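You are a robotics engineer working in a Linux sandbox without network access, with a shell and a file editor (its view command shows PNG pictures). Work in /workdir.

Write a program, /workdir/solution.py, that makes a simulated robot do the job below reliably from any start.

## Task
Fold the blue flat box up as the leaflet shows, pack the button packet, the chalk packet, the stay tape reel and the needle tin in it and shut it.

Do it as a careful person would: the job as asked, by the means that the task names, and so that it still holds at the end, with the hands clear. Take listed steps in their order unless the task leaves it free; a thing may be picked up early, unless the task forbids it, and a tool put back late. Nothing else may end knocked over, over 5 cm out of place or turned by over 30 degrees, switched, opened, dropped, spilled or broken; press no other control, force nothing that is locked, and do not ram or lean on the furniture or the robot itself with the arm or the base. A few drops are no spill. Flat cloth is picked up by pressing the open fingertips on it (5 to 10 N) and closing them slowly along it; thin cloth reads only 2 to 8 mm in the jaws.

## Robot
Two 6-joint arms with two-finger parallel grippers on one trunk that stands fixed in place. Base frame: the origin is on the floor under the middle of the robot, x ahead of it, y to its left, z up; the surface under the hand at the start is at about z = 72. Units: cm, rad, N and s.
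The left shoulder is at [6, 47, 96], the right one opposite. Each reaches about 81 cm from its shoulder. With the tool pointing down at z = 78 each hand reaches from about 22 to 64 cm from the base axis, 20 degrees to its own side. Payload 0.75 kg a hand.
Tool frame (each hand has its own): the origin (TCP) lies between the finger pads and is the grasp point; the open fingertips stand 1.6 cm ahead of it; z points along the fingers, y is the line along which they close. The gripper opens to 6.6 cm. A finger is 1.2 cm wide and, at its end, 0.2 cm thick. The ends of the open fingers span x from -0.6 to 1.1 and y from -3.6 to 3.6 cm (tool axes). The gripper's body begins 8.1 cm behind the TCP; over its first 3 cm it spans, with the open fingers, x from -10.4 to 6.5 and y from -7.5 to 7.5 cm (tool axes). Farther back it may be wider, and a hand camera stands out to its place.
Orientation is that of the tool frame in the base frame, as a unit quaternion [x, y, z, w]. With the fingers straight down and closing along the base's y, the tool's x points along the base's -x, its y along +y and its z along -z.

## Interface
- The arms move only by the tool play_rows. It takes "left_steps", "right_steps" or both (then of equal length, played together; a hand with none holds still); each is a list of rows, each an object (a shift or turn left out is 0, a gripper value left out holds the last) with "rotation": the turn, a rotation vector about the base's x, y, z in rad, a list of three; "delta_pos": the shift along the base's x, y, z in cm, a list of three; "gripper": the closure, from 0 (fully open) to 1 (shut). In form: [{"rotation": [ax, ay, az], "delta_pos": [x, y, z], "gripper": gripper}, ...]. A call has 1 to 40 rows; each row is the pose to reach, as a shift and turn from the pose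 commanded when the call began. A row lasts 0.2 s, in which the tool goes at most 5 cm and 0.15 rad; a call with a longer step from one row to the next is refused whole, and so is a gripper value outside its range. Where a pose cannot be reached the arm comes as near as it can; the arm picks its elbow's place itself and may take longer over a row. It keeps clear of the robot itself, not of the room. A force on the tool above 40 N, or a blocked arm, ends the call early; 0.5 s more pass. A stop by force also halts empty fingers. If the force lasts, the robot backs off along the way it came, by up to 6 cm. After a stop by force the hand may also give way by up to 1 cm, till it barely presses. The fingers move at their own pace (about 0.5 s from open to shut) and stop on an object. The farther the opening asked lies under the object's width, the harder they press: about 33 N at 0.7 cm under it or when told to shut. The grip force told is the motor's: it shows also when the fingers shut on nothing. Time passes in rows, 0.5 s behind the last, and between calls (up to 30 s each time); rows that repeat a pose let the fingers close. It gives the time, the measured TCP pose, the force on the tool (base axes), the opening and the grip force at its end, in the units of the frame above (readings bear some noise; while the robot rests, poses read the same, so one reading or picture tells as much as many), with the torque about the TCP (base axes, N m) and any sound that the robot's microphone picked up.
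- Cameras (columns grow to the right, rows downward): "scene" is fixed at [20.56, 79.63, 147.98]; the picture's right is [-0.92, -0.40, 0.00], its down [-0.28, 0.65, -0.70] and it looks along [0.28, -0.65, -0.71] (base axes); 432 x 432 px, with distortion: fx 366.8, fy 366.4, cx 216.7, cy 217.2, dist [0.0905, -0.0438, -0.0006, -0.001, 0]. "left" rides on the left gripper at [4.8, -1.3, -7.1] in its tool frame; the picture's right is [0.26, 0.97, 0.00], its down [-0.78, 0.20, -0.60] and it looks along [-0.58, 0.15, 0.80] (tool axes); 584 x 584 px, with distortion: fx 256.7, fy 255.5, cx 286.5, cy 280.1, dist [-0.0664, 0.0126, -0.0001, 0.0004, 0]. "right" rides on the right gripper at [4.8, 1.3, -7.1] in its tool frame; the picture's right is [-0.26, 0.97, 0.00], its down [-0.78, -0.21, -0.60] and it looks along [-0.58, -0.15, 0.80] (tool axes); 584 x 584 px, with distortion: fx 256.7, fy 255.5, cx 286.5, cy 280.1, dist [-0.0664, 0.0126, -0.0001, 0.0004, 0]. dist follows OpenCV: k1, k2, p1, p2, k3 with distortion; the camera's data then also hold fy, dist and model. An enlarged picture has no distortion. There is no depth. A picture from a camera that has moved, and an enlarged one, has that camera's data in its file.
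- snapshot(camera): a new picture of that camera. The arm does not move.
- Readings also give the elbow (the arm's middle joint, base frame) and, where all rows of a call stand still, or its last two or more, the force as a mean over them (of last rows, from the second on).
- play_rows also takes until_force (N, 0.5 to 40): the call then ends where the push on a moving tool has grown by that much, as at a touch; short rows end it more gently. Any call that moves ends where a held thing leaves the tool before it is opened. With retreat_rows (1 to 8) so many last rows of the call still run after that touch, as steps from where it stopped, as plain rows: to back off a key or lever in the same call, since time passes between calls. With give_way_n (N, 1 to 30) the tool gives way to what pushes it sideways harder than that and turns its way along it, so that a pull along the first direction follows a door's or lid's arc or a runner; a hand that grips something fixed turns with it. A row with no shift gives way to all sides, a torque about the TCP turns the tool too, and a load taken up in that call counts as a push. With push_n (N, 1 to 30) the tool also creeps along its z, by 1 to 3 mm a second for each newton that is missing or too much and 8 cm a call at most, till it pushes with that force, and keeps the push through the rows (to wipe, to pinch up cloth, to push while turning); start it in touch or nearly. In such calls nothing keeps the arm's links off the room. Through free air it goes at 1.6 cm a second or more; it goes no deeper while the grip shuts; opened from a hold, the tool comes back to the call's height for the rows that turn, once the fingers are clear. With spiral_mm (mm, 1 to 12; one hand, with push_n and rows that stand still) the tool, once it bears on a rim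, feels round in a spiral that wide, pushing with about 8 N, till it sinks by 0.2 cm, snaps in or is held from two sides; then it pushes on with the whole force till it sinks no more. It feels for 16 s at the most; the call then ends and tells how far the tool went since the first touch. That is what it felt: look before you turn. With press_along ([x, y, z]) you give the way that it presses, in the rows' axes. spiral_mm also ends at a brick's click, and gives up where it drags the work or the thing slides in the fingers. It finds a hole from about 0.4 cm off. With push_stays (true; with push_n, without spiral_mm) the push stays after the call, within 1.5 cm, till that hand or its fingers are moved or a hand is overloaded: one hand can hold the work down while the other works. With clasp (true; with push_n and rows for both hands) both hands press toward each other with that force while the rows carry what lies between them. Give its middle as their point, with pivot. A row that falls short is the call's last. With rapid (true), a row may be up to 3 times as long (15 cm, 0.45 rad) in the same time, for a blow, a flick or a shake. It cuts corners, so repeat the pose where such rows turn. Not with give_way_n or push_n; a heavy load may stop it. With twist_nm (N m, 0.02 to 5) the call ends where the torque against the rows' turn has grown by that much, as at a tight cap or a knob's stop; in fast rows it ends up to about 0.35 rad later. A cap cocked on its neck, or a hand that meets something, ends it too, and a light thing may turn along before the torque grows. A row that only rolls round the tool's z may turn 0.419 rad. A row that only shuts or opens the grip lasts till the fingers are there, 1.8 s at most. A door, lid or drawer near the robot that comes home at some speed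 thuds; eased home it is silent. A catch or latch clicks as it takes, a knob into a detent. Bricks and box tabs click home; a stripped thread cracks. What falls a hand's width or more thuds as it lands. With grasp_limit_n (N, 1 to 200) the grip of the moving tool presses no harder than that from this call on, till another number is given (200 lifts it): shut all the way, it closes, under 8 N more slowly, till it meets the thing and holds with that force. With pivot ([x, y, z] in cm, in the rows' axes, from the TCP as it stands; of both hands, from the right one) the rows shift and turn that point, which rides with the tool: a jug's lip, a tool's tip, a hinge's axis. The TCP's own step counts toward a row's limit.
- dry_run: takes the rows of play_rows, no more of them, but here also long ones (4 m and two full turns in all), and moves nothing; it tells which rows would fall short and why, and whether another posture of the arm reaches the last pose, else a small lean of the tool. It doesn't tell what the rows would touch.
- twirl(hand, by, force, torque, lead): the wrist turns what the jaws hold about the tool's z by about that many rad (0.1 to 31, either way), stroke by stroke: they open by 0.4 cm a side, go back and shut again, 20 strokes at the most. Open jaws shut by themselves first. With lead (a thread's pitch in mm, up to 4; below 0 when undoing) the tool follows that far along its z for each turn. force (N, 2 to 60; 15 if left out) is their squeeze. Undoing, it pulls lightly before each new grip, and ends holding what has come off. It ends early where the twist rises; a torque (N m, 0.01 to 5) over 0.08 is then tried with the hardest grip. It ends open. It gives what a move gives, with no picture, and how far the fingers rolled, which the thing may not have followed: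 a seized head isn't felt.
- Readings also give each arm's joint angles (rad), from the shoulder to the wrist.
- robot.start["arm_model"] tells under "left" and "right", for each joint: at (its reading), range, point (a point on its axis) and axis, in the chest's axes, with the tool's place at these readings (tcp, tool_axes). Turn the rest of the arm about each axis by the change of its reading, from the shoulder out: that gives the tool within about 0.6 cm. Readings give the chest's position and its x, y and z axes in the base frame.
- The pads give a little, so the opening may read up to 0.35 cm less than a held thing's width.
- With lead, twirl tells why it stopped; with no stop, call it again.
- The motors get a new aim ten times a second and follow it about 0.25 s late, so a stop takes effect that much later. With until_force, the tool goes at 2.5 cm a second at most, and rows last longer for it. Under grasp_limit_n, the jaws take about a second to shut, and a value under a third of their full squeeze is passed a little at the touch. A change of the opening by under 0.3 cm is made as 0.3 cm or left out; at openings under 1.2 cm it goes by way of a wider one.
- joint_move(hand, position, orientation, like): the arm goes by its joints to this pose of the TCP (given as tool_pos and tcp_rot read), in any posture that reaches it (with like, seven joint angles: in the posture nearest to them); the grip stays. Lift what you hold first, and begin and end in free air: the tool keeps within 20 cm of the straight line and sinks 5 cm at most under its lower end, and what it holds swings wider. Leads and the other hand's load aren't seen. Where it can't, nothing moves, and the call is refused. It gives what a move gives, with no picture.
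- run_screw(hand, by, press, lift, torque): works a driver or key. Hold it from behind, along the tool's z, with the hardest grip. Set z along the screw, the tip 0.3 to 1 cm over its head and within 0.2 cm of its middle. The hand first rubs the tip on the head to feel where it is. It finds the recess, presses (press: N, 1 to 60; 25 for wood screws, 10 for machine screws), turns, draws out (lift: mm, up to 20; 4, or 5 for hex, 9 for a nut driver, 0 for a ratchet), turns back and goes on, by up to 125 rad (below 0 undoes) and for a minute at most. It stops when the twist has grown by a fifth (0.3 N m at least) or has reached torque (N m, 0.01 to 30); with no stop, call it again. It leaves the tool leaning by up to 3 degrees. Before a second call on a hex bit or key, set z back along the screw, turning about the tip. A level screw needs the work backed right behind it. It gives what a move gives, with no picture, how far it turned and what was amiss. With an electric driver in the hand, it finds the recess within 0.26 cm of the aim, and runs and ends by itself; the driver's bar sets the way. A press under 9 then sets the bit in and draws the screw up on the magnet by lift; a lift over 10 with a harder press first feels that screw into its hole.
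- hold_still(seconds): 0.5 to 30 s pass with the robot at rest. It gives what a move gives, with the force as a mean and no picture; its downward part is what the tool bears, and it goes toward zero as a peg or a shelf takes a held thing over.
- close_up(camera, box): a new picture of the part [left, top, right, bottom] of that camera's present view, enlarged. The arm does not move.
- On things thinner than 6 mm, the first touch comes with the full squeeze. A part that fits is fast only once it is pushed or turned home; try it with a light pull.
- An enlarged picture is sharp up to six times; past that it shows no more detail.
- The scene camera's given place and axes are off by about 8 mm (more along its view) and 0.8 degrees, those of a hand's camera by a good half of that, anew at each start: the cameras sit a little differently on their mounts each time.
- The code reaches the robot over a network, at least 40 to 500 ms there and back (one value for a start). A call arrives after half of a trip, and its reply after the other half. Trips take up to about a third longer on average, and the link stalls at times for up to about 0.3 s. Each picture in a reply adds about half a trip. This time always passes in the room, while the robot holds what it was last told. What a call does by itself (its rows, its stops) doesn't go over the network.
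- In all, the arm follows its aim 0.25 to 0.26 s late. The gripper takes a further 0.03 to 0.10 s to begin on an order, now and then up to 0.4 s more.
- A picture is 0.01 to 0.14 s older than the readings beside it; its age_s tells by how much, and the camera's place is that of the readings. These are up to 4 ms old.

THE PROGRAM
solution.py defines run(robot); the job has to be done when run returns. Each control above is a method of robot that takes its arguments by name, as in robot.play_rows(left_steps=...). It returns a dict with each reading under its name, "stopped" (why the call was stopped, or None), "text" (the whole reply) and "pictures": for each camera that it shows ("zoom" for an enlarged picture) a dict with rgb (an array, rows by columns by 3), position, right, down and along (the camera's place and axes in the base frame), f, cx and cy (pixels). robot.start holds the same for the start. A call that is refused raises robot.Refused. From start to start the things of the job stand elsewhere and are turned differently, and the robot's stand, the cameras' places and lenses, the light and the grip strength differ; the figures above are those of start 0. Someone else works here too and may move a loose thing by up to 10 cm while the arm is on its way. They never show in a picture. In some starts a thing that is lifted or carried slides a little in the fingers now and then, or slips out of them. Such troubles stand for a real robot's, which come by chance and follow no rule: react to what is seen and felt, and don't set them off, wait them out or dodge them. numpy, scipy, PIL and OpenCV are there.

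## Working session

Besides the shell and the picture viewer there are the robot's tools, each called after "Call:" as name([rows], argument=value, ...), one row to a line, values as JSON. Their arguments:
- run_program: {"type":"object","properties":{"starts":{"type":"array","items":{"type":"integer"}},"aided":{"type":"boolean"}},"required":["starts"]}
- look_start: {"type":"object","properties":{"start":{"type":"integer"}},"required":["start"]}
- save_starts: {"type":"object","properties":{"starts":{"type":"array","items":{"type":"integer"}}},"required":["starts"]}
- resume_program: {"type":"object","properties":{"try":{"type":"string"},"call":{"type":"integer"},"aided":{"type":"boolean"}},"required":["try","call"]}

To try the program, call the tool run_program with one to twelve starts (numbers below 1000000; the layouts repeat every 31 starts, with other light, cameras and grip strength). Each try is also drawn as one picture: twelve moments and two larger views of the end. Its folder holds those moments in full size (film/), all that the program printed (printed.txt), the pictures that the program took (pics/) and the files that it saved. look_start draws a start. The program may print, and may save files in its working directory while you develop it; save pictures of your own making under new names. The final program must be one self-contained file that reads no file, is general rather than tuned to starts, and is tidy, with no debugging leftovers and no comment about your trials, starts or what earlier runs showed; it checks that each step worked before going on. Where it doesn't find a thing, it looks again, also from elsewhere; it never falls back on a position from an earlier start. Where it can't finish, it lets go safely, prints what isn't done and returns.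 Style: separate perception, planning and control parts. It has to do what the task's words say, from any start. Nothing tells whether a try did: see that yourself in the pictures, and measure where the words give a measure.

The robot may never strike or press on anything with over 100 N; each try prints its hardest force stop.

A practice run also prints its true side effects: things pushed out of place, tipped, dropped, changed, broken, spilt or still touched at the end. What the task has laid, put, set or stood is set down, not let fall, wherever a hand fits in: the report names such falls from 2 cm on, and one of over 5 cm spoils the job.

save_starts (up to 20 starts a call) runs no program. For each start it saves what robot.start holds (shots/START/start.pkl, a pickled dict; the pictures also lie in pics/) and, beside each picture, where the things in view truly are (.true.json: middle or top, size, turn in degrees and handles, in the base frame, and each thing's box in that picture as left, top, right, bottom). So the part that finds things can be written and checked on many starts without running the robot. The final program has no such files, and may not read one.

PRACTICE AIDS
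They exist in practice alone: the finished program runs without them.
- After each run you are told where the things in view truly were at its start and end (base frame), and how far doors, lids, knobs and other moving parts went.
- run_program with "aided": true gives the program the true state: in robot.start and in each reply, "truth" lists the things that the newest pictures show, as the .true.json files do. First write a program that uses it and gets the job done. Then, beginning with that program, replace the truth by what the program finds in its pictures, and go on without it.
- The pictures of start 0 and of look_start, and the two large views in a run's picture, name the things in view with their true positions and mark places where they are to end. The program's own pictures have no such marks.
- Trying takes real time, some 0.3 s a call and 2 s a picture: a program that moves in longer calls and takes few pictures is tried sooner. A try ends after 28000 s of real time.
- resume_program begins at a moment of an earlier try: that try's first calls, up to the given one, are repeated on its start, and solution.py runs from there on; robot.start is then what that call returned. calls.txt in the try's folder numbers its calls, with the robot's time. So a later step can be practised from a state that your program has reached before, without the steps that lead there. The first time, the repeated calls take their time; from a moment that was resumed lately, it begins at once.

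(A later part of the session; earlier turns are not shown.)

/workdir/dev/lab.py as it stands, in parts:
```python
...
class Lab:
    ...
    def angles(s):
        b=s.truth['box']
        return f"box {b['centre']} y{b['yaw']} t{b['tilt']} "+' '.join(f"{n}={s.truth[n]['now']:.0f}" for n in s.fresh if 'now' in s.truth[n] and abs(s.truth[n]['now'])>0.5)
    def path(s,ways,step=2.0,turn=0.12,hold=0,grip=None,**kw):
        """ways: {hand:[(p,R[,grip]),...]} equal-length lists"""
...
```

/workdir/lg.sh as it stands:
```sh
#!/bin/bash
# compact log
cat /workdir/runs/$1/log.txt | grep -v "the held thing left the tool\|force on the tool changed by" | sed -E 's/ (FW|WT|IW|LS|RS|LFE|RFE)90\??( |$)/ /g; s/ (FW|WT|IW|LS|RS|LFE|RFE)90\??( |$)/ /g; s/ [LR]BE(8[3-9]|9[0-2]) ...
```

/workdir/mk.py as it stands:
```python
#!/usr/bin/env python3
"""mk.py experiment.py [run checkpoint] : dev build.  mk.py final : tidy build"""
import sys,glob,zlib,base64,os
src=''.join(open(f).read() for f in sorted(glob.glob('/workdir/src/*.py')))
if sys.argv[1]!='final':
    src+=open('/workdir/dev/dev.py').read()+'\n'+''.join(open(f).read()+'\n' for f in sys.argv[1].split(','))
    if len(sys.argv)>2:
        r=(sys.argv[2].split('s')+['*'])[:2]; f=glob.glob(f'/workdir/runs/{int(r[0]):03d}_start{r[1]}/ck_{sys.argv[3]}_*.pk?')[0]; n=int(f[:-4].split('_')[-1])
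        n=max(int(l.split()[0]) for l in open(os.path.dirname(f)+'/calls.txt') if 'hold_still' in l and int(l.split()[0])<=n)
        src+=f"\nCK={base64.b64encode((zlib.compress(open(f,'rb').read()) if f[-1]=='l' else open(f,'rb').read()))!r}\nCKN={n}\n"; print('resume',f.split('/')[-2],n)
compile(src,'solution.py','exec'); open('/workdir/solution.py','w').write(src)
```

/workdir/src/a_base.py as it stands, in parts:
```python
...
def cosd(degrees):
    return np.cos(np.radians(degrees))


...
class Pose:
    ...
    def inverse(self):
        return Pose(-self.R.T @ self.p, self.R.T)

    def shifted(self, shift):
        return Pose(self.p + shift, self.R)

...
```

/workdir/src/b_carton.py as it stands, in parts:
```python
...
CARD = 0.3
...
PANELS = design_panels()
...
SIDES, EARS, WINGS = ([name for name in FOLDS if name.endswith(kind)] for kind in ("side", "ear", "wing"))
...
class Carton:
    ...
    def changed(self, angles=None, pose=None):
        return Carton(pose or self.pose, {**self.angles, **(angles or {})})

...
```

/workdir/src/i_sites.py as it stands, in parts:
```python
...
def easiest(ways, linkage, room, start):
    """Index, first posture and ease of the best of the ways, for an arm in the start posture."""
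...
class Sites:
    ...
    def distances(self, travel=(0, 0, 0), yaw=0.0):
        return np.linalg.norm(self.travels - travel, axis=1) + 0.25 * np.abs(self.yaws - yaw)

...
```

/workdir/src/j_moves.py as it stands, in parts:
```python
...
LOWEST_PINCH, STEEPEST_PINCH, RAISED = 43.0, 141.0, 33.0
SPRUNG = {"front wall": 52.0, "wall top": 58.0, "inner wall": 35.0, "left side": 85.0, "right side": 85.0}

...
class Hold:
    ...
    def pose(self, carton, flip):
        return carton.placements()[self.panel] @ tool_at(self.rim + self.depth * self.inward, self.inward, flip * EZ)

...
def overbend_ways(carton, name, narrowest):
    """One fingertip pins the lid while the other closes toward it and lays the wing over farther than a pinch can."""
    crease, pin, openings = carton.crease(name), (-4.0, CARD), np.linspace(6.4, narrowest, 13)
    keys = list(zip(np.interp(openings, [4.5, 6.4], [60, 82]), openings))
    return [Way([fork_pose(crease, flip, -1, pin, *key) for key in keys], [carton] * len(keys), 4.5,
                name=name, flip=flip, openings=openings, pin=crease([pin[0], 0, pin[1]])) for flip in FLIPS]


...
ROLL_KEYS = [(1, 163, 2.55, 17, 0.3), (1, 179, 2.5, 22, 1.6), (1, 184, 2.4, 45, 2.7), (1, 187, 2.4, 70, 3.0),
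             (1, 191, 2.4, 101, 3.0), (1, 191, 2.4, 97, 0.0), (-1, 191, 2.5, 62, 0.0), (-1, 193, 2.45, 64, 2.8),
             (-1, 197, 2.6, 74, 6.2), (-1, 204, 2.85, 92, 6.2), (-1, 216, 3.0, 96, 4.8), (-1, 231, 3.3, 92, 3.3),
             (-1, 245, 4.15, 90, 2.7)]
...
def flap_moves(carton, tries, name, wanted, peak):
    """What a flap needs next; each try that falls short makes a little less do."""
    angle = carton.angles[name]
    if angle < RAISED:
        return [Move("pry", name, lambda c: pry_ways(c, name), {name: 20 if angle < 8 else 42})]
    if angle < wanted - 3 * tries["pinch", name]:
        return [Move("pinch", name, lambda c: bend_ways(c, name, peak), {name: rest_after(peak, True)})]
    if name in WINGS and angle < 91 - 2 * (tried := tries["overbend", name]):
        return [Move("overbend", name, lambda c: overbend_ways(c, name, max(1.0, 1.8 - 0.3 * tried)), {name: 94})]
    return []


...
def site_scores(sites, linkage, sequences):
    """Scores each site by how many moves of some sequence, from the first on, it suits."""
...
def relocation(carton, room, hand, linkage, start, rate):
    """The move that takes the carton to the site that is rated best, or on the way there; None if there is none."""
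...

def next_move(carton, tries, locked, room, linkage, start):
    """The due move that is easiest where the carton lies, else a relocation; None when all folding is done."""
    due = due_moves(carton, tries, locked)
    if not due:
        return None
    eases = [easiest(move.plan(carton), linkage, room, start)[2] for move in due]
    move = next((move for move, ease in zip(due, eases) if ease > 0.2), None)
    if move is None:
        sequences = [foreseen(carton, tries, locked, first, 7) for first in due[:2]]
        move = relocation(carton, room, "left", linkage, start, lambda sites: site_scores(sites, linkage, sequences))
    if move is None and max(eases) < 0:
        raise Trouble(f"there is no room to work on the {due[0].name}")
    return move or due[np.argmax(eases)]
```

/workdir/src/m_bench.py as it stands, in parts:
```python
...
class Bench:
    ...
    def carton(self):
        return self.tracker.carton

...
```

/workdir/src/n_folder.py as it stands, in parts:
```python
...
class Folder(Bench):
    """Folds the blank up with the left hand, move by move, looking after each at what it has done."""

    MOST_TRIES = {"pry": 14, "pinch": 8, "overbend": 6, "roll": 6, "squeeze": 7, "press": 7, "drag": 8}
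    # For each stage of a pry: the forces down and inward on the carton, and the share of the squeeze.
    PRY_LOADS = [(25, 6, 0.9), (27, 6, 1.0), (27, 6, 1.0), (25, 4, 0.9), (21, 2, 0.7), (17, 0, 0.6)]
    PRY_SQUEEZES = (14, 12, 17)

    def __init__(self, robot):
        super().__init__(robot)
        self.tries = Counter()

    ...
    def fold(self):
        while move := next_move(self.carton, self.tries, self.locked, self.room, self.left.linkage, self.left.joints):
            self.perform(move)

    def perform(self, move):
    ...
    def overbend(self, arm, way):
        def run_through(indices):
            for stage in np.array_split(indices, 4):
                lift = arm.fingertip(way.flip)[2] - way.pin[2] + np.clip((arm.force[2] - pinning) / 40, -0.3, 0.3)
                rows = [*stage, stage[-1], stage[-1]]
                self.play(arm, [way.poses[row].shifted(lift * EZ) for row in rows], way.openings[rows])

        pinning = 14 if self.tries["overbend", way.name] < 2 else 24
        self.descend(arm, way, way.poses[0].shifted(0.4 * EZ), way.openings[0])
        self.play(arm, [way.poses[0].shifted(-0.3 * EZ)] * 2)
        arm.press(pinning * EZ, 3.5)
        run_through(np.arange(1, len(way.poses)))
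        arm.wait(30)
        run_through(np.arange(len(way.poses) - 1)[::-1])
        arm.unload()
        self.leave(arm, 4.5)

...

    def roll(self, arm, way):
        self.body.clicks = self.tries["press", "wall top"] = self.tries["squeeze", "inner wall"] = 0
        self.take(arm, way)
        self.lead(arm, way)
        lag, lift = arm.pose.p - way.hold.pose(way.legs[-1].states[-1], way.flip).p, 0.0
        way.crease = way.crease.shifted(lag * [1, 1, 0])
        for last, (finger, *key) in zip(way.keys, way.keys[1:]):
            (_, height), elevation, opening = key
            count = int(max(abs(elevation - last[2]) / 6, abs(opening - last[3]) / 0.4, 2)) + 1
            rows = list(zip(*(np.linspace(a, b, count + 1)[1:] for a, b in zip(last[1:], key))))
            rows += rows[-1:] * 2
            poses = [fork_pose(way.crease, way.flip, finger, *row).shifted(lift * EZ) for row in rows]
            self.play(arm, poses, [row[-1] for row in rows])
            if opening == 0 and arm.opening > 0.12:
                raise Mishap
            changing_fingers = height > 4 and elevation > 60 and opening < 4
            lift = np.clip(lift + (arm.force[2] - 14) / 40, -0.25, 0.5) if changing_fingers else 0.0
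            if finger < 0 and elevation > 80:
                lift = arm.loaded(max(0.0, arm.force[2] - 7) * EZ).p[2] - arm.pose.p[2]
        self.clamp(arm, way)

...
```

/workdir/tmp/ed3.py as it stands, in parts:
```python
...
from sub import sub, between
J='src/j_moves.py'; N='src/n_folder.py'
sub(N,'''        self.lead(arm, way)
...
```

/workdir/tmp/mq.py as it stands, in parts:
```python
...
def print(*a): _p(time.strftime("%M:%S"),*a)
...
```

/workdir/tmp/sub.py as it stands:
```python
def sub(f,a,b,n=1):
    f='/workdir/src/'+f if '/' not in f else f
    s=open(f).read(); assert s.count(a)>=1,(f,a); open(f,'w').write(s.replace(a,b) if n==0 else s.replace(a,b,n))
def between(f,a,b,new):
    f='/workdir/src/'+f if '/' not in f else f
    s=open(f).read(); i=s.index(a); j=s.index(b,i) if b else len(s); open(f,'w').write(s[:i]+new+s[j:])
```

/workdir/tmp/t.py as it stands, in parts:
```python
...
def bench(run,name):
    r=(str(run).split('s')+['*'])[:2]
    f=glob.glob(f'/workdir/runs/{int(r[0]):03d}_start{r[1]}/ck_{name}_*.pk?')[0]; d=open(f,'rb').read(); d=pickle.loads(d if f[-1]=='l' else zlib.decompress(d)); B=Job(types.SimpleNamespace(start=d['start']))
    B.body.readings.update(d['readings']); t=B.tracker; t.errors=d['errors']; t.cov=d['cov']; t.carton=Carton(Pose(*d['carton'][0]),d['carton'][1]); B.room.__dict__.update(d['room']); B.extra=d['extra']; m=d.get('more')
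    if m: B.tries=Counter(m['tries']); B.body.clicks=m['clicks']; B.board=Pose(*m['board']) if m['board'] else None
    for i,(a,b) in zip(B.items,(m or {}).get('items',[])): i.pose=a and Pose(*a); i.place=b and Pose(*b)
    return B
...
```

```bash
cd /workdir && ./lg.sh 086_start98 170 | grep "^m\|^t\|^c\|LET\|TROUB\|undone\|end\|see\|^    "
```

```text
m00 #25 pry LS e(1,0.48) v2:0.95 (41.8,18.3,-25)[0.5,0.3,1] LS24
m01 #52 pry LS e(0,0.41) v2:0.95 (41.2,18.6,-25)[0.5,0.3,0] LS42
m02 #76 pinch >(42,38,-113) e(5,0.99) v2:0.97 (41.9,35.9,-111)[0.4,0.3,0] LS44
m03 #94 pinch LS e(1,0.61) v2:0.96 (41.8,35.9,-111)[0.4,0.3,-0] LS84
m04 #113 pry RS e(1,0.99) v2:0.97 (41.6,36.6,-111)[0.4,0.3,0] LS84 RS12
m05 #138 pry RS e(1,0.99) v2:0.94 (41.7,37.1,-112)[0.3,0.3,0] LS84 RS29
m06 #163 pry RS e(1,0.99) v2:0.93 (41.9,38.3,-114)[0.4,0.3,1] LS83 RS39
m07 #185 pinch RS e(0,0.87) v2:0.95 (41.5,38.5,-113)[0.3,0.3,0] LS83 RS83
m08 #205 pinch LFE e(1,0.99) v2:0.92 (42.5,38.8,-108)[0.3,0.2,1] LS81 LFE84 RS85
m09 #228 pinch LBE e(0,0.6) v2:0.90 (42.2,39.5,-108)[0.3,0.3,-0] LS81 LFE84 RS84
m10 #250 pinch RFE e(0,0.99) v2:0.90 (42.9,39.1,-112)[0.4,0.3,0] LS82 LFE84 RS82 RFE83
m11 #274 pinch >(34,36,-24) e(2,1.0) v2:0.94 (34.4,36.6,-23)[0.3,0.2,0] LS82 LFE83? RS83 RFE84
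m12 #291 pinch RBE e(1,0.84) v2:0.93 (34.8,35.4,-17)[0.3,0.2,-0] LS81 LFE85 RS82 RFE85 RBE82
m13 #313 pinch RBE e(1,0.92) v2:0.91 (34.8,34.4,-12)[0.4,0.3,1] LS81 LFE86 RS78 RFE86 
m14 #334 pinch >(33,42,-12) e(2,1.0) v2:0.92 (32.9,41.9,-11)[0.4,0.2,0] LS82 LFE84 RS79 RFE84 
m15 #351 pinch RS e(0,0.93) v2:0.93 (32.1,41.8,-11)[0.3,0.2,-0] LS82 LFE83? RS85 RFE84 
m16 #370 pinch FW e(4,0.6) v2:0.89 (31.7,41.7,-10)[0.4,0.2,0] FW53 LS81 LFE88 RS85 RFE88 
m17 #395 pinch WT e(0,0.84) v2:0.85 (31.8,42.6,-10)[0.4,0.3,0] FW49 WT49 LS81 LFE87 RS85 RFE87 
m18 #415 roll IW e(0,0.91) MISHAP:clamp/roll v2:0.78 (32.2,46.7,-9)[0.3,0.2,0] FW53 WT42/37 IW-5/-1 LS85 LFE87 RS85 RFE97/89 
m19 #448 roll IW e(0,0.89) MISHAP:clamp/roll v2:0.85 (32.8,50.9,-8)[0.3,0.3,1] FW52 WT38 LS85 LFE86/89 RS85 RFE88 
m20 #482 roll IW e(0,0.83) MISHAP:clamp/roll v2:0.90 (33.4,54.5,-7)[0.3,0.2,1] FW53 WT33/36 IW4/-1 LS85 LFE86/89 RS85 RFE88 
m21 #515 roll IW e(0,0.75) v2:0.93 (32.5,55.4,-7)[0.3,0.2,1] WT90/80 IW90/99 
m22 #552 press WT e(0,1.0) v2:0.86 (32.6,55.3,-7)[0.2,0.3,1] LS90 
m23 #570 pinch >(51,49,81) e(0,0.74) v2:0.88 (51.1,49.0,82)[0.2,0.3,1] LS90? 
m24 #588 pry LLW e(1,0.94) v2:0.90 (51.0,49.2,80)[0.4,0.3,-0] LS90 LLW18 
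m25 #613 pry LLW e(1,0.95) v2:0.94 (51.1,49.5,78)[0.3,0.3,1] LS90 LLW37 RBE82
m26 #639 pinch LLW e(0,0.74) v2:0.91 (51.0,50.0,79)[0.3,0.3,-0] LS90 LLW85 RBE82
m27 #659 overbend LLW e(0,0.98) v2:0.91 (51.3,50.8,79)[0.3,0.3,0] LS90 LLW92 RBE82
m28 #684 pry RLW e(0,0.89) v2:0.90 (51.1,50.6,80)[0.3,0.2,-0] LS90 LLW92? RLW16?
m29 #705 pry RLW e(0,0.92) v2:0.86 (51.2,49.9,83)[0.3,0.2,-0] LS90? LLW93? RBE81 RLW36
m30 #734 pinch RLW e(3,0.7) v2:0.86 (51.3,50.1,84)[0.2,0.3,0] LS90 LLW95/91 RBE81 RLW85
m31 #752 overbend RLW e(1,0.87) v2:0.88 (51.0,49.4,85)[0.2,0.4,0] LS90 LLW95/91 RBE81/84 RLW91
m32 #776 pinch >(50,46,45) e(1,0.75) v2:0.82 (49.5,46.8,46)[0.4,0.3,-0] LS90 LLW92? RLW91?
m33 #794 pry FLAP e(0,0.99) v2:0.91 (49.8,46.8,47)[0.3,0.3,0] FLAP24 LLW90 RBE82 RLW92
m34 #823 pry FLAP e(0,0.99) v2:0.88 (50.4,46.0,46)[0.2,0.3,-0] FLAP53 LLW91 RLW92
m35 #846 pinch FLAP e(3,0.93) v2:0.89 (50.4,45.7,46)[0.3,0.3,-0] FLAP65 LLW92 RBE82 RLW91
m36 #864 pinch BW e(0,0.84) v2:0.77 (50.0,46.0,45)[0.3,0.3,0] WT90/87 BW37 FLAP64 LLW90 RLW90
checkpoint folded 887
m37 #892 pinch >(36,-2,-3) e(2,0.48) v2:0.87 (35.6,-2.0,-3)[0.6,0.3,-0] WT90/87 BW37 FLAP64? LLW90 RLW90?
t38 #934 chalk packet right lean 28 e0.60 to [3.9 3.6 0.2]
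    e(2,0.48) T(40.2,1.8,73.1 y88 t0) (35.9,-1.7,-2)[0.4,0.2,0] WT90/87 BW38 FLAP64? LLW91? RLW91
t39 #952 button packet right lean 15 e0.74 to [-3.9  3.6  0.2]
    e(2,0.48) T(32.6,2.4,73.1 y87 t0) (35.9,-1.6,-2)[0.4,0.2,-1] WT90/87 BW38 FLAP64? LLW91 RLW91?
t40 #973 stay tape reel right lean 15 e0.76 to [ 3.9 -2.2  0.2]
    e(2,0.48) T(40.1,-3.9,73.1 y-121 t0) (36.0,-1.5,-2)[0.3,0.1,-1] WT90/87 BW37 FLAP64? LLW91? RLW91?
t41 #991 needle tin right lean 0 e0.79 to [-3.9 -2.2  0.2]
    e(2,0.48) T(32.4,-3.7,73.1 y-122 t0) (36.0,-1.5,-2)[0.3,0.1,-1] WT90/87 BW37 FLAP64? LLW91? RLW91?
checkpoint packed 1021
c42 #1022 close right
   #1039 see ['146:0.89+0.96'] BW90 LID56 FLAP63 | BW=90 LID=55 FLAP=64 LLW=91 RLW=91
   #1051 see ['170:0.96+0.89', '166:0.63+0.54'] BW88 LID82 FLAP95 | BW=86 LID=83 FLAP=92 LLW=90 RLW=91
    e(0,0.86) e(2,0.96) 146/64 145/64 145/64 151/65 162/75 152/121 167/118 172/92 168/92 169/96 170/92 170/92 170/92 180/87
    v2:0.93 BW86 LID93 FLAP87 | BW=87 LID=93 FLAP=86 LLW=90 RLW=91 (35.7,-4.2,-3)[0.3,0.1,-0] 
undone []
end #1065 clock 2102.1 real 3117
```

```bash
cd /workdir && ./lg.sh 086_start98 190 | awk '/^m17/{f=1} /^m21/{print; exit} f' | cut -c1-170 | awk 'NR<=28 || NR>=68'
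```

```text
m17 #395 pinch WT e(0,0.84) v2:0.85 (31.8,42.6,-10)[0.4,0.3,0] FW49 WT49 LS81 LFE87 RS85 RFE87 
  #418 l glide/desce tip [ 0.27 -9.52  9.87] el 82 B [0.34 0.36]0 F [ 1. -1.  2.] M [0. 0. 0.] w 2.05 | FW=49 WT=48 IW=1
  #419 l glide/settl tip [ 0.01 -9.56  9.44] el 82 B [0.34 0.36]0 F [-0.  0.  2.] M [-0.   0.1  0.1] w 2.05 | FW=49 WT=48 IW=1
  #420 l glide/take tip [  0.07 -10.     6.87] el 82 B [0.34 0.36]0 F [-0. -0.  1.] M [0.1 0.1 0. ] w 2.05 | FW=49 WT=48 IW=1
  #421 l play/take tip [ -0.   -10.11   6.84] el 82 B [0.24 0.34]0 F [2. 0. 1.] M [ 0.  -0.1  0. ] w 0.19 | FW=48 WT=49 IW=2
  #422 l play/lead tip [-0.32 -4.82  5.81] el 17 B [-0.07  0.39]0 F [-2. -2.  4.] M [ 0.1 -0.   0. ] w 0.19 | FW=82 WT=73 IW=7
  #423 l press/lead tip [-0.32 -4.83  5.78] el 17 B [-0.07  0.39]0 F [-1. -0.  6.] M [ 0.   0.  -0.1] w 0.19 | FW=82 WT=74 IW=7
  #424 l press/lead tip [-0.31 -4.86  5.7 ] el 16 B [-0.07  0.39]0 F [-1. -1.  9.] M [-0.1 -0.   0.1] w 0.19 | FW=81 WT=76 IW=7
  #425 l press/lead tip [-0.32 -4.87  5.57] el 16 B [-0.07  0.39]0 F [ 1. -1. 13.] M [-0.5  0.   0. ] w 0.19 | FW=81 WT=80 IW=5
  #426 l play/lead tip [-0.3  -3.86  5.46] el 17 B [-0.09  0.49]0 F [-2. -5. 12.] M [-0.4 -0.1  0.1] w 0.22 | FW=91 WT=77 IW=-0
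  #427 l play/roll tip [-0.26 -3.07  3.82] el 22 B [0.05 0.82]0 F [-1. -2.  3.] M [-0.1 -0.   0. ] w 1.77 | FW=91 WT=86 IW=9
  #428 l play/roll tip [-0.26 -2.56  3.96] el 46 B [0.03 0.92]0 F [2. 2. 1.] M [-0.1 -0.  -0.1] w 2.76 | FW=88 WT=86 IW=8
  #429 l play/roll tip [-0.22 -2.37  4.25] el 70 B [0.03 0.92]0 F [ 2.  2. -0.] M [-0.1  0.  -0. ] w 3.07 | FW=85 WT=91 IW=8
  #430 l play/roll tip [-0.34 -2.31  4.89] el 79 B [-0.07  0.9 ]0 F [-2.  0.  3.] M [-0.1 -0.  -0. ] w 3.04 | FW=85 WT=95 IW=8
  #431 l play/roll tip [-0.3  -3.76  4.38] el 82 B [-0.04  0.19]0 F [-1.  1.  4.] M [0. 0. 0.] w 0.0 | FW=88 WT=95 IW=8
  #432 l play/roll tip [-0.36 -4.1   4.39] el 62 B [-0.08 -0.12]0 F [-3. -1.  3.] M [0.1 0.  0. ] w 0.0 | FW=87 WT=95 IW=8
  #433 l play/roll tip [-0.17 -4.88  4.65] el 64 B [ 0.01 -0.61]0 F [ 2.  2. -1.] M [-0. -0. -0.] w 2.85 | FW=89 WT=96 IW=8
  #434 l play/roll tip [-0.29 -6.74  4.92] el 74 B [-0.01 -0.52]0 F [ 2.  0. -0.] M [-0.   0.  -0.1] w 6.26 | FW=55 WT=71 IW=2
  #435 l play/roll tip [-0.32 -6.62  4.02] el 88 B [0.28 1.77]0 F [-3.  2.  2.] M [-0.  -0.1 -0. ] w 6.23 | FW=42 WT=56 IW=2
  #436 l play/roll tip [-0.34 -5.99  2.91] el 84 B [0.3  2.79]0 F [-2.  0.  2.] M [ 0.   0.1 -0.1] w 4.84 | FW=44 WT=56 IW=1
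  #437 l play/roll tip [ 0.11 -6.06  2.39] el 88 B [0.37 3.52]0 F [ 1. -1.  2.] M [0.1 0.1 0. ] w 3.29 | FW=45 WT=56 IW=1
  #438 l play/roll tip [-0.27 -5.66  1.05] el 90 B [0.38 4.03]0 F [ 1. -1.  2.] M [0.1 0.  0. ] w 2.6 | FW=45 WT=56 IW=1
  #439 l play/clamp tip [ 0.01 -5.54  1.39] el 90 B [0.19 2.27]0 F [-3.  7. 18.] M [ 0.3  0.1 -0.1] w 0.22 | FW=87 WT=18 IW=-6
  #440 l unloa/perfo tip [-0.05 -5.45  1.39] el 90 B [0.18 2.36]0 F [ 0. -1.  2.] M [ 0.  -0.3 -0.1] w 0.19 | FW=88 WT=16 IW=-6
  #441 l grip/perfo tip [-0.21 -5.31  1.4 ] el 90 B [0.1  3.88]0 F [-0. -0.  2.] M [-0.  -0.1 -0.1] w 2.2 | FW=56 WT=37 IW=-1
  #442 l glide/leave tip [-0.75 -5.07  4.92] el 89 B [-0.08  4.35]0 F [-1.  0. -2.] M [-0.  0. -0.] w 2.2 | FW=55 WT=37 IW=-1
  #443 l glide/leave tip [-0.02 -5.18 12.49] el 90 B [-0.08  4.35]0 F [ 1.  1. -3.] M [-0. -0. -0.] w 6.54 | FW=53 WT=37 IW=-1
m18 #415 roll IW e(0,0.91) MISHAP:clamp/roll v2:0.78 (32.2,46.7,-9)[0.3,0.2,0] FW53 WT42/37 IW-5/-1 LS85 LFE87 RS85 RFE97/89 
  #497 l play/roll tip [-0.15 -2.18  4.91] el 78 B [0.01 1.15]0 F [2. 1. 3.] M [-0.   0.1 -0.1] w 3.04 | FW=85 WT=95 IW=8
  #498 l play/roll tip [-0.01 -3.76  4.54] el 83 B [0.13 0.25]0 F [0. 1. 3.] M [0. 0. 0.] w 0.0 | FW=86 WT=94 IW=7
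  #499 l play/roll tip [-0.45 -4.    4.3 ] el 62 B [-0.24  0.  ]0 F [-3. -1.  4.] M [0.1 0.  0. ] w 0.0 | FW=86 WT=96 IW=8
  #500 l play/roll tip [-0.11 -4.75  4.7 ] el 64 B [ 0.   -0.27]0 F [2. 3. 0.] M [-0.1 -0.  -0. ] w 2.85 | FW=77 WT=89 IW=5
  #501 l play/roll tip [-0.25 -6.68  4.88] el 74 B [-0.01 -0.17]0 F [ 2. -1. -1.] M [-0.1  0.  -0. ] w 6.23 | FW=53 WT=68 IW=2
  #502 l play/roll tip [ 0.15 -6.4   4.18] el 87 B [0.14 1.67]0 F [ 0. -0.  2.] M [-0.  -0.1 -0. ] w 6.2 | FW=43 WT=53 IW=2
  #503 l play/roll tip [-0.29 -5.98  2.89] el 84 B [-0.12  2.84]0 F [1. 1. 2.] M [-0. -0. -0.] w 4.8 | FW=42 WT=52 IW=2
  #504 l play/roll tip [-0.45 -5.84  2.18] el 88 B [-0.11  3.55]0 F [-2. -1.  2.] M [0. 0. 0.] w 3.32 | FW=44 WT=52 IW=1
  #505 l play/roll tip [-0.36 -5.54  0.99] el 90 B [-0.18  4.05]0 F [-3. -1.  2.] M [ 0. -0.  0.] w 2.7 | FW=44 WT=52 IW=1
  #506 l play/clamp tip [ 0.31 -5.73  1.34] el 89 B [0.38 2.1 ]0 F [-0.  4. 14.] M [ 0.2  0.3 -0.1] w 0.19 | FW=87 WT=17 IW=-5
  #507 l unloa/perfo tip [ 0.32 -5.67  1.36] el 89 B [0.38 2.1 ]0 F [1. 0. 2.] M [ 0.   0.3 -0. ] w 0.19 | FW=88 WT=16 IW=-5
  #508 l grip/perfo tip [ 0.52 -5.62  1.39] el 89 B [0.39 3.52]0 F [-0. -1. -1.] M [ 0. -0. -0.] w 2.2 | FW=56 WT=36 IW=-1
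  #509 l glide/leave tip [ 0.15 -5.63  5.11] el 89 B [0.35 3.82]0 F [-0. -1. -3.] M [-0. -0.  0.] w 2.2 | FW=55 WT=36 IW=-1
  #510 l glide/leave tip [ 0.45 -5.54 12.68] el 89 B [0.35 3.82]0 F [ 0.  0. -3.] M [-0.  -0.1 -0. ] w 6.54 | FW=53 WT=36 IW=-1
m20 #482 roll IW e(0,0.83) MISHAP:clamp/roll v2:0.90 (33.4,54.5,-7)[0.3,0.2,1] FW53 WT33/36 IW4/-1 LS85 LFE86/89 RS85 RFE88 
  #518 l glide/desce tip [  0.1  -10.46  10.06] el 89 B [0.28 0.19]0 F [-2. -0.  1.] M [-0. -0. -0.] w 2.05 | FW=53 WT=36 IW=-1
  #519 l glide/settl tip [ -0.34 -10.35   9.55] el 89 B [0.28 0.19]0 F [-3. -0.  1.] M [0.  0.  0.1] w 2.05 | FW=53 WT=36 IW=-1
  #520 l glide/settl tip [ -0.14 -10.33   9.68] el 89 B [0.28 0.19]0 F [-3. -0.  1.] M [ 0.  -0.   0.1] w 2.05 | FW=53 WT=36 IW=-1
  #521 l glide/take tip [  0.62 -10.2    7.24] el 89 B [0.28 0.19]0 F [ 0. -0.  2.] M [-0.1  0.   0. ] w 2.05 | FW=53 WT=36 IW=-1
  #522 l play/take tip [  0.09 -10.3    7.05] el 89 B [-0.38  0.62]1 F [ 1. -1.  1.] M [-0.  -0.2 -0.1] w 0.19 | FW=48 WT=42 IW=-0
  #523 l play/lead tip [-0.39 -4.75  5.87] el 17 B [-0.81  0.87]1 F [-2. -2.  5.] M [ 0.1 -0.1  0.1] w 0.19 | FW=77 WT=81 IW=5
  #524 l press/lead tip [-0.39 -4.71  5.79] el 16 B [-0.71  0.88]0 F [-3. -2.  5.] M [ 0.1 -0.1  0. ] w 0.19 | FW=77 WT=81 IW=6
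  #525 l press/lead tip [-0.39 -4.69  5.69] el 16 B [-0.71  0.88]0 F [-4. -2.  8.] M [-0.1 -0.2  0.1] w 0.19 | FW=77 WT=82 IW=6
  #526 l press/lead tip [-0.42 -4.69  5.53] el 16 B [-0.71  0.88]0 F [ 2. -1. 13.] M [-0.5 -0.2  0.2] w 0.19 | FW=76 WT=84 IW=6
  #527 l play/lead tip [-0.33 -3.92  5.41] el 17 B [-0.52  1.01]0 F [-2. -4. 13.] M [-0.4 -0.2  0.2] w 0.25 | FW=83 WT=85 IW=0
  #528 l play/roll tip [-0.34 -3.14  3.9 ] el 22 B [-0.53  1.1 ]0 F [ 3. -1.  6.] M [ 0.2 -0.1  0. ] w 1.67 | FW=87 WT=91 IW=8
  #529 l play/roll tip [-0.41 -2.6   3.69] el 46 B [-0.63  1.09]0 F [1. 2. 0.] M [-0.2 -0.   0. ] w 2.82 | FW=85 WT=93 IW=8
  #530 l play/roll tip [-0.43 -2.45  4.29] el 70 B [-0.63  1.09]0 F [2. 2. 0.] M [-0.1  0.  -0.1] w 3.1 | FW=81 WT=94 IW=8
  #531 l play/roll tip [-0.27 -2.31  4.95] el 78 B [-0.53  1.1 ]0 F [1. 1. 7.] M [-0.1  0.1 -0. ] w 3.07 | FW=82 WT=93 IW=13
  #532 l play/roll tip [-0.07 -3.88  4.55] el 82 B [-0.31  0.93]0 F [-1.  1.  7.] M [ 0.1  0.1 -0. ] w 0.0 | FW=84 WT=94 IW=10
  #533 l play/roll tip [-0.19 -4.09  4.41] el 62 B [-0.39  0.72]0 F [-0. -0.  7.] M [0.1 0.  0. ] w 0.0 | FW=84 WT=93 IW=14
  #534 l play/roll tip [-0.45 -4.78  4.52] el 63 B [-0.56  0.5 ]0 F [2. 4. 0.] M [-0.  -0.  -0.1] w 2.82 | FW=84 WT=90 IW=23
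  #535 l play/roll tip [-0.36 -6.96  4.87] el 74 B [-0.41 -0.79]0 F [ 3.  2. -1.] M [ 0.   0.  -0.1] w 6.17 | FW=86 WT=91 IW=16
  #536 l play/roll tip [-0.29 -6.73  4.  ] el 88 B [-0.41 -0.79]0 F [ 1. -1.  1.] M [ 0.   0.1 -0. ] w 6.17 | FW=87 WT=89 IW=16
  #537 l play/roll tip [-0.14 -6.26  3.18] el 84 B [-0.31 -0.78]0 F [ 0. -0.  5.] M [-0.   0.1  0. ] w 4.8 | FW=90 WT=94 IW=17
  #538 l play/roll tip [-0.32 -6.17  2.25] el 88 B [-0.71  0.08]0 F [-2. -4.  8.] M [0.  0.1 0. ] w 3.19 | FW=89 WT=98 IW=40
  #540 l play/roll tip [-0.32 -5.79  1.09] el 90 B [-0.8   0.77]0 F [1. 0. 1.] M [ 0.1 -0.  -0. ] w 2.67 | FW=89 WT=97 IW=58
  #541 l play/clamp tip [-0.15 -6.14  1.11] el 90 B [-0.69  0.68]0 F [2. 2. 2.] M [0.6 0.  0. ] w 1.98 | FW=89 WT=86 IW=78
  #542 l play/clamp tip [-0.14 -7.01  1.22] el 81 B [-0.55  0.4 ]5 F [ 1. -0. -0.] M [-0.   0.1 -0. ] w 0.96 | FW=90 WT=70 IW=108
  #543 l play/clamp tip [-0.47 -6.65  1.14] el 86 B [-0.9   0.76]0 F [-0.  0.  3.] M [ 0.3  0.2 -0. ] w 0.87 | FW=90 WT=78 IW=102
   ! 544 play_rows  ['heard: click, click']
  #544 l play/clamp tip [-0.24 -6.46  1.08] el 82 B [-0.72  0.98]0 F [-4. -1.  6.] M [ 0.8 -0.3 -0. ] w 0.93 | FW=90 WT=80 IW=100
  #545 l clamp/roll tip [-0.37 -6.38  1.56] el 86 B [-0.72  0.98]0 F [ 3.  1. -2.] M [-0.1  0.1 -0. ] w 2.85 | FW=90 WT=80 IW=99
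  #546 l glide/leave tip [-0.66 -6.19  6.99] el 86 B [-0.72  0.98]0 F [ 2. -1. -3.] M [ 0.  0. -0.] w 2.85 | FW=90 WT=80 IW=99
  #547 l glide/leave tip [-0.21 -6.17 12.69] el 86 B [-0.72  0.98]0 F [-0. -1. -3.] M [-0.  -0.1 -0.1] w 6.6 | FW=90 WT=80 IW=99
m21 #515 roll IW e(0,0.75) v2:0.93 (32.5,55.4,-7)[0.3,0.2,1] WT90/80 IW90/99 
```

Call:
save_starts(starts=[98])

```text
shots/98: start.pkl, pics/000_scene.true.json, pics/000_right.true.json, pics/000_left.true.json
```

```bash
cd /workdir && for r in 086_start97 086_start98; do ./lg.sh $r 190 | grep "run_t/overb\|press/overb\|^m.*overbend" | sed -E 's/ M \[[^]]*\]//; s/l (play\/run_t|press\/overb)//' | cut -c1-110 | awk '{print}' | head -0; ./lg.sh $r 190 | grep "play/run_t\|press/overb\|^m.*overbend" | sed -E 's/ M \[[^]]*\]//; s/ l play\/run_t//; s/ l press\/overb/ P/' | cut -c1-100; done; ./lg.sh 086_start97 190 | awk '/^m28/{f=1} /^m29/{exit} f' | sed -E 's/ M \[[^]]*\]//' | cut -c1-120
```

```text
  #526 P tip [-7.99 20.31  0.68] el 82 B [0.58 0.1 ]0 F [ 7. -6. 12.] w 6.6 | LLW=85
  #527 P tip [-7.95 20.28  0.67] el 82 B [0.58 0.1 ]0 F [-1.  1. 12.] w 6.53 | LLW=85
  #528 tip [-7.28 20.29  1.17] el 69 B [0.49 0.13]0 F [-2.  3. 14.] w 5.14 | LLW=88
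  #529 tip [-6.55 20.23  1.29] el 60 B [0.46 0.03]0 F [-4.  4. 10.] w 4.01 | LLW=111
  #530 tip [-6.13 20.16  1.04] el 60 B [0.56 0.01]0 F [-6.  5. 10.] w 2.96 | LLW=131
  #531 tip [-5.7  20.05  0.73] el 60 B [ 0.63 -0.12]0 F [-6.  3. 12.] w 1.76 | LLW=156
  #533 tip [-5.92 20.04  1.  ] el 60 B [ 0.82 -0.17]0 F [-3. -2. 17.] w 2.81 | LLW=131
  #534 tip [-6.35 20.07  1.27] el 60 B [ 0.92 -0.19]0 F [-2. -4. 17.] w 3.98 | LLW=106
  #535 tip [-6.94 20.14  1.2 ] el 69 B [ 0.94 -0.1 ]0 F [-2. -5. 14.] w 5.15 | LLW=94
  #536 tip [-7.62 20.24  0.65] el 82 B [ 0.94 -0.1 ]0 F [ 4. -8. 22.] w 6.39 | LLW=94
m22 #520 overbend LLW e(1,0.98) v2:0.88 (30.6,43.7,-165)[-0.6,-0.3,-0] LS90 LLW94 
  #708 P tip [ 8.08 20.4   0.76] el 81 B [-0.09  0.57]0 F [-0. -0. 17.] w 6.58 | RLW=84
  #709 tip [ 7.69 20.45  1.23] el 68 B [0.14 0.57]0 F [ 1. -2. 14.] w 5.22 | RLW=85
  #710 tip [ 7.14 20.55  1.35] el 59 B [0.27 0.62]0 F [ 5. -0. 13.] w 4.0 | RLW=107
  #711 tip [ 6.61 20.55  1.03] el 59 B [0.09 0.71]0 F [ 8.  3. 18.] w 2.84 | RLW=129
  #712 tip [ 5.54 20.33  0.73] el 60 B [-0.44  0.51]0 F [ 9.  4. 20.] w 1.69 | RLW=156
  #714 tip [ 5.63 20.23  0.98] el 60 B [-0.84  0.36]0 F [ 2. -2. 14.] w 2.78 | RLW=130
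  #715 tip [ 6.09 20.21  1.28] el 60 B [-0.84  0.36]0 F [ 0. -1. 11.] w 3.99 | RLW=104
  #716 tip [ 6.77 20.25  1.18] el 69 B [-0.84  0.36]0 F [-2. -2.  9.] w 5.2 | RLW=94
  #717 tip [ 7.47 20.25  0.67] el 82 B [-0.84  0.36]0 F [-0.  0. 12.] w 6.36 | RLW=94
m30 #701 overbend RLW e(1,0.99) v2:0.87 (52.8,43.8,115)[-0.5,-0.3,-1] FLAP65 LLW95 RLW93
  #666 P tip [-7.84 20.43  0.67] el 82 B [ 0.35 -0.07]0 F [-1. -1.  8.] w 6.54 | LLW=84
  #667 P tip [-7.84 20.43  0.66] el 82 B [ 0.35 -0.07]0 F [ 0. -1. 13.] w 6.57 | LLW=84
  #668 tip [-7.45 20.4   1.22] el 68 B [ 0.15 -0.11]0 F [-1.  1. 17.] w 5.21 | LLW=89
  #669 tip [-6.93 20.44  1.31] el 59 B [ 0.03 -0.03]0 F [-3.  0. 14.] w 4.03 | LLW=110
  #670 tip [-6.48 20.56  1.01] el 59 B [0.23 0.01]0 F [-7.  2. 15.] w 2.85 | LLW=127
  #671 tip [-5.5  20.46  0.74] el 60 B [ 0.97 -0.15]0 F [-6.  3. 13.] w 1.74 | LLW=152
  #673 tip [-5.76 20.37  1.  ] el 60 B [ 1.09 -0.23]0 F [-2.  2. 16.] w 2.76 | LLW=123
  #674 tip [-6.27 20.37  1.26] el 60 B [ 1.09 -0.23]0 F [-1.  3. 16.] w 3.97 | LLW=101
  #675 tip [-6.89 20.35  1.19] el 69 B [ 1.09 -0.23]0 F [-0.  4. 14.] w 5.12 | LLW=91
  #676 tip [-7.6  20.28  0.62] el 83 B [ 1.19 -0.21]0 F [ 0.  2. 10.] w 6.35 | LLW=91
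m27 #659 overbend LLW e(0,0.98) v2:0.91 (51.3,50.8,79)[0.3,0.3,0] LS90 LLW92 RBE82
  #759 P tip [ 8.07 20.3   0.71] el 82 B [ 0.27 -0.24]0 F [-0.  1. 13.] w 6.54 | RLW=84
  #760 tip [ 7.54 20.3   1.23] el 68 B [ 0.57 -0.21]0 F [ 4. -0. 11.] w 5.15 | RLW=86
  #761 tip [ 6.56 20.3   1.33] el 60 B [ 0.27 -0.24]0 F [ 5. -2.  9.] w 3.97 | RLW=107
  #762 tip [ 6.2  20.28  1.03] el 59 B [ 0.17 -0.26]0 F [ 6.  0. 15.] w 2.85 | RLW=126
  #763 tip [ 5.45 20.38  0.76] el 60 B [-0.14 -0.19]0 F [ 4. -2. 13.] w 1.74 | RLW=152
  #765 tip [ 5.72 20.39  1.01] el 60 B [-0.24 -0.2 ]0 F [ 3.  2. 15.] w 2.82 | RLW=123
  #766 tip [ 6.2  20.4   1.27] el 60 B [-0.33 -0.21]0 F [-2.  3. 18.] w 3.91 | RLW=102
  #767 tip [ 6.89 20.38  1.2 ] el 69 B [-0.33 -0.21]0 F [-1.  2. 13.] w 5.12 | RLW=91
  #768 tip [ 7.61 20.36  0.67] el 82 B [-0.33 -0.21]0 F [-3.  5. 17.] w 6.42 | RLW=91
m31 #752 overbend RLW e(1,0.87) v2:0.88 (51.0,49.4,85)[0.2,0.4,0] LS90 LLW95/91 RBE81/84 RLW91
m28 #656 pry RLW e(0,0.99) v2:0.93 (52.3,44.9,115)[-0.5,-0.3,-0] FLAP66/63 LLW95? RLW44
  #684 l glide/desce tip [11.41 20.21  4.26] el 66 B [-0.02  0.51]0 F [ 1. -1.  3.] w 2.43 | RLW=44
  #685 l glide/settl tip [11.35 20.76  3.72] el 66 B [-0.02  0.51]0 F [-1.  2.  2.] w 2.43 | RLW=44
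  #686 l glide/settl tip [11.47 20.39  3.74] el 66 B [-0.02  0.51]0 F [0. 2. 1.] w 2.43 | RLW=44
  #687 l glide/take tip [10.55 20.24  0.79] el 66 B [-0.02  0.51]0 F [2. 2. 2.] w 2.43 | RLW=44
  #688 l play/take tip [ 9.48 20.19  1.34] el 66 B [0.02 0.6 ]0 F [3. 2. 3.] w 0.19 | RLW=66
  #689 l play/lead tip [ 8.59 20.26  1.77] el 85 B [-0.16  0.69]1 F [1. 2. 2.] w 0.19 | RLW=93
  #690 l play/lead tip [ 7.87 20.23  1.36] el 62 B [-0.2  0.6]0 F [3. 2. 3.] w 0.18 | RLW=117
  #691 l play/lead tip [ 7.46 20.23  0.96] el 38 B [-0.29  0.64]0 F [3. 1. 6.] w 0.18 | RLW=141
  #693 l play/lead tip [ 8.63 20.22  1.48] el 84 B [-0.57  0.77]0 F [ 1. -1.  8.] w 0.19 | RLW=84
  #694 l pinch/perfo tip [ 8.47 20.22  1.48] el 84 B [-0.47  0.72]0 F [-1.  0.  1.] w 2.18 | RLW=84
  #695 l glide/leave tip [ 8.88 20.46  4.85] el 84 B [-0.47  0.72]0 F [-1. -2. -3.] w 2.18 | RLW=84
  #696 l glide/leave tip [ 9.19 20.54  8.36] el 84 B [-0.47  0.72]0 F [ 0.  0. -4.] w 6.6 | RLW=84
```

```bash
cd /workdir && sed -n 1,116p src/i_sites.py | grep -n "def distances" -A8; python3 - <<'E'
import sys; sys.path.insert(0,'tmp')
from sub import sub
sub('n_folder.py',"""        pinning = 14 if self.tries["overbend", way.name] < 2 else 24
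""","""        pinning = 19 if self.tries["overbend", way.name] < 2 else 25
""")
sub('n_folder.py','''"overbend": 6, "roll": 6,''','''"overbend": 8, "roll": 9,''')
sub('n_folder.py',"""        while move := next_move(self.carton, self.tries, self.locked, self.room, self.left.linkage, self.left.joints):
            self.perform(move)
""","""        \"\"\"Make the due moves; a wing that withstands them twice in one place is taken to another.\"\"\"
        arm = self.left
        while move := next_move(self.carton, self.tries, self.locked, self.room, arm.linkage, arm.joints):
            elsewhere = "elsewhere", move.key
            if move.name in WINGS and move.skill != "pry" and self.tries[move.key] >= 2 + 2 * self.tries[elsewhere]:
                self.tries[elsewhere] += 1
                move = change_of_site(self.carton, move, self.room, arm.linkage, arm.joints) or move
            self.perform(move)
""")
sub('j_moves.py',"""def next_move(carton""",'''def change_of_site(carton, move, room, linkage, start):
    """The relocation to a quite different site that suits the move; None if there is none."""
    return relocation(carton, room, move.hand, linkage, start,
                      lambda sites: site_scores(sites, linkage, [[(move, carton)]]) * (sites.distances() > 15))


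def next_move(carton''')
sub('j_moves.py',"""    if name in WINGS and angle < 91 - 2 * (tried := tries["overbend", name]):
""","""    if name in WINGS and (tried := tries["overbend", name]) < 8 and angle < max(86, 91 - 2 * tried):
""")
sub('j_moves.py',"""    crease, pin, openings = carton.crease(name), (-4.0, CARD), np.linspace(6.4, narrowest, 13)
""","""    outreach = np.clip(PANELS[name].length * cosd(carton.angles[name]) - 0.8, 0.0, 1.3)
    crease, pin, openings = carton.crease(name), (outreach - 4.0, CARD), np.linspace(6.4, narrowest, 13)
""")
sub('j_moves.py','''    """One fingertip pins the lid while the other closes toward it and lays the wing over farther than a pinch can."""
''','''    """One fingertip pins the lid while the other closes toward it and lays the wing over farther than a pinch can.

    The farther the wing leans out, the nearer to its crease the lid is pinned.
    """
''')
sub('n_folder.py',"""        for last, (finger, *key) in zip(way.keys, way.keys[1:]):
            (_, height), elevation, opening = key
""","""        creep = 0.3 * ((self.tries["roll", "inner wall"] - 1) % 3)
        for last, (finger, *key) in zip(way.keys, way.keys[1:]):
            (_, height), elevation, opening = key
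            if 0 in (opening, last[3]):
                way.crease = way.crease.shifted(creep * way.crease.R[:, 0])
""")
sub('n_folder.py',"""    def roll(self, arm, way):
""","""    def roll(self, arm, way):
        \"\"\"A slippery tray creeps outward while the fingers change over, so further tries follow it by a little.\"\"\"
""")
E
cat > tmp/q.py <<'E'
from t import *
for run,name in (('86s97','m30'),('86s97','m22'),('86s98','m27')):
    B=bench(run,name); c=B.carton; L=B.left
    mv=next_move(c,B.tries,B.locked,B.room,L.linkage,L.joints); t0=time.time()
    m=change_of_site(c,mv,B.room,L.linkage,L.joints)
    print(mv.key,c.pose.p,round(c.pose.yaw),'->',m and (m.goal.p,round(m.goal.yaw)),round(time.time()-t0,1))
    if m: print('  ease there',easiest(mv.plan(c.changed(pose=m.goal)),L.linkage,B.room,L.joints)[2])
    for a in (85,72,60): print('  ',a,c.crease(mv.name).inverse()(overbend_ways(c.changed({mv.name:a}),mv.name,1.8)[0].pin))
print(c.pose.R.T@c.crease('front wall').R[:,0], [0 in (b[4],a[4]) for a,b in zip(ROLL_KEYS,ROLL_KEYS[1:])])
E
cd tmp && timeout 200 python3 q.py; cat mq.py | head -30
```

```text
112:    def distances(self, travel=(0, 0, 0), yaw=0.0):
113-        return np.linalg.norm(self.travels - travel, axis=1) + 0.25 * np.abs(self.yaws - yaw)
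114-
115-    def pose(self, index):
116-        return Pose(self.shifts[index], self.turns[index]) @ self.carton.pose
('overbend', 'right lid wing') [52.34 44.4  72.1 ] 115 -> (array([48.97, 32.72, 72.1 ]), 99) 6.9
  ease there 0.990036496072859
   85 [-4.   0.   0.3]
   72 [-3.59  0.    0.3 ]
   60 [-2.85 -0.    0.3 ]
('overbend', 'left lid wing') [31.15 43.38 72.11] -165 -> (array([33.45, 32.41, 72.11]), -149) 4.5
  ease there 0.6801760034051662
   85 [-4.   0.   0.3]
   72 [-3.59  0.    0.3 ]
   60 [-2.85  0.    0.3 ]
('overbend', 'left lid wing') [51.05 49.99 72.14] 79 -> (array([50.99, 34.95, 72.14]), 79) 9.3
  ease there 0.945969941629562
   85 [-4.   0.   0.3]
   72 [-3.59  0.    0.3 ]
   60 [-2.85  0.    0.3 ]
[ 0. -1.  0.] [False, False, False, False, True, True, True, False, False, False, False, False]
src=open('/workdir/tmp/mock.py').read().replace("if __name__=='__main__': R=eval(sys.argv[1])","")
exec(src)
def survey(B):
    R=B.body.robot; L=layout(5); B.room=L.room; B.board=L.board
    R.carton=R.carton.changed({**dict.fromkeys(SIDES,84),**dict.fromkeys(EARS,88),**LOCKED,'left lid wing':83,'right lid wing':83,'lid flap':64}); R.shift(Pose([44,43,72.15],turn_deg(EZ,170))); B.tracker.carton=R.carton; B.body.clicks=2; B.tries['press','wall top']=1
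Job.survey=survey; Job.pack=lambda B:0; Job.shut=lambda B:0

_p=print
def print(*a): _p(time.strftime("%M:%S"),*a)
print("go"); trial(5,False)
```

```bash
cd /workdir && ./mk.py final && cp solution.py bak/final_087.py && wc -l solution.py && (python3 -m pyflakes solution.py 2>&1 | head -5); awk 'length>125' solution.py | wc -l; python3 -c "import solution"
```

```text
2750 solution.py
python3.13: No module named pyflakes
2
```

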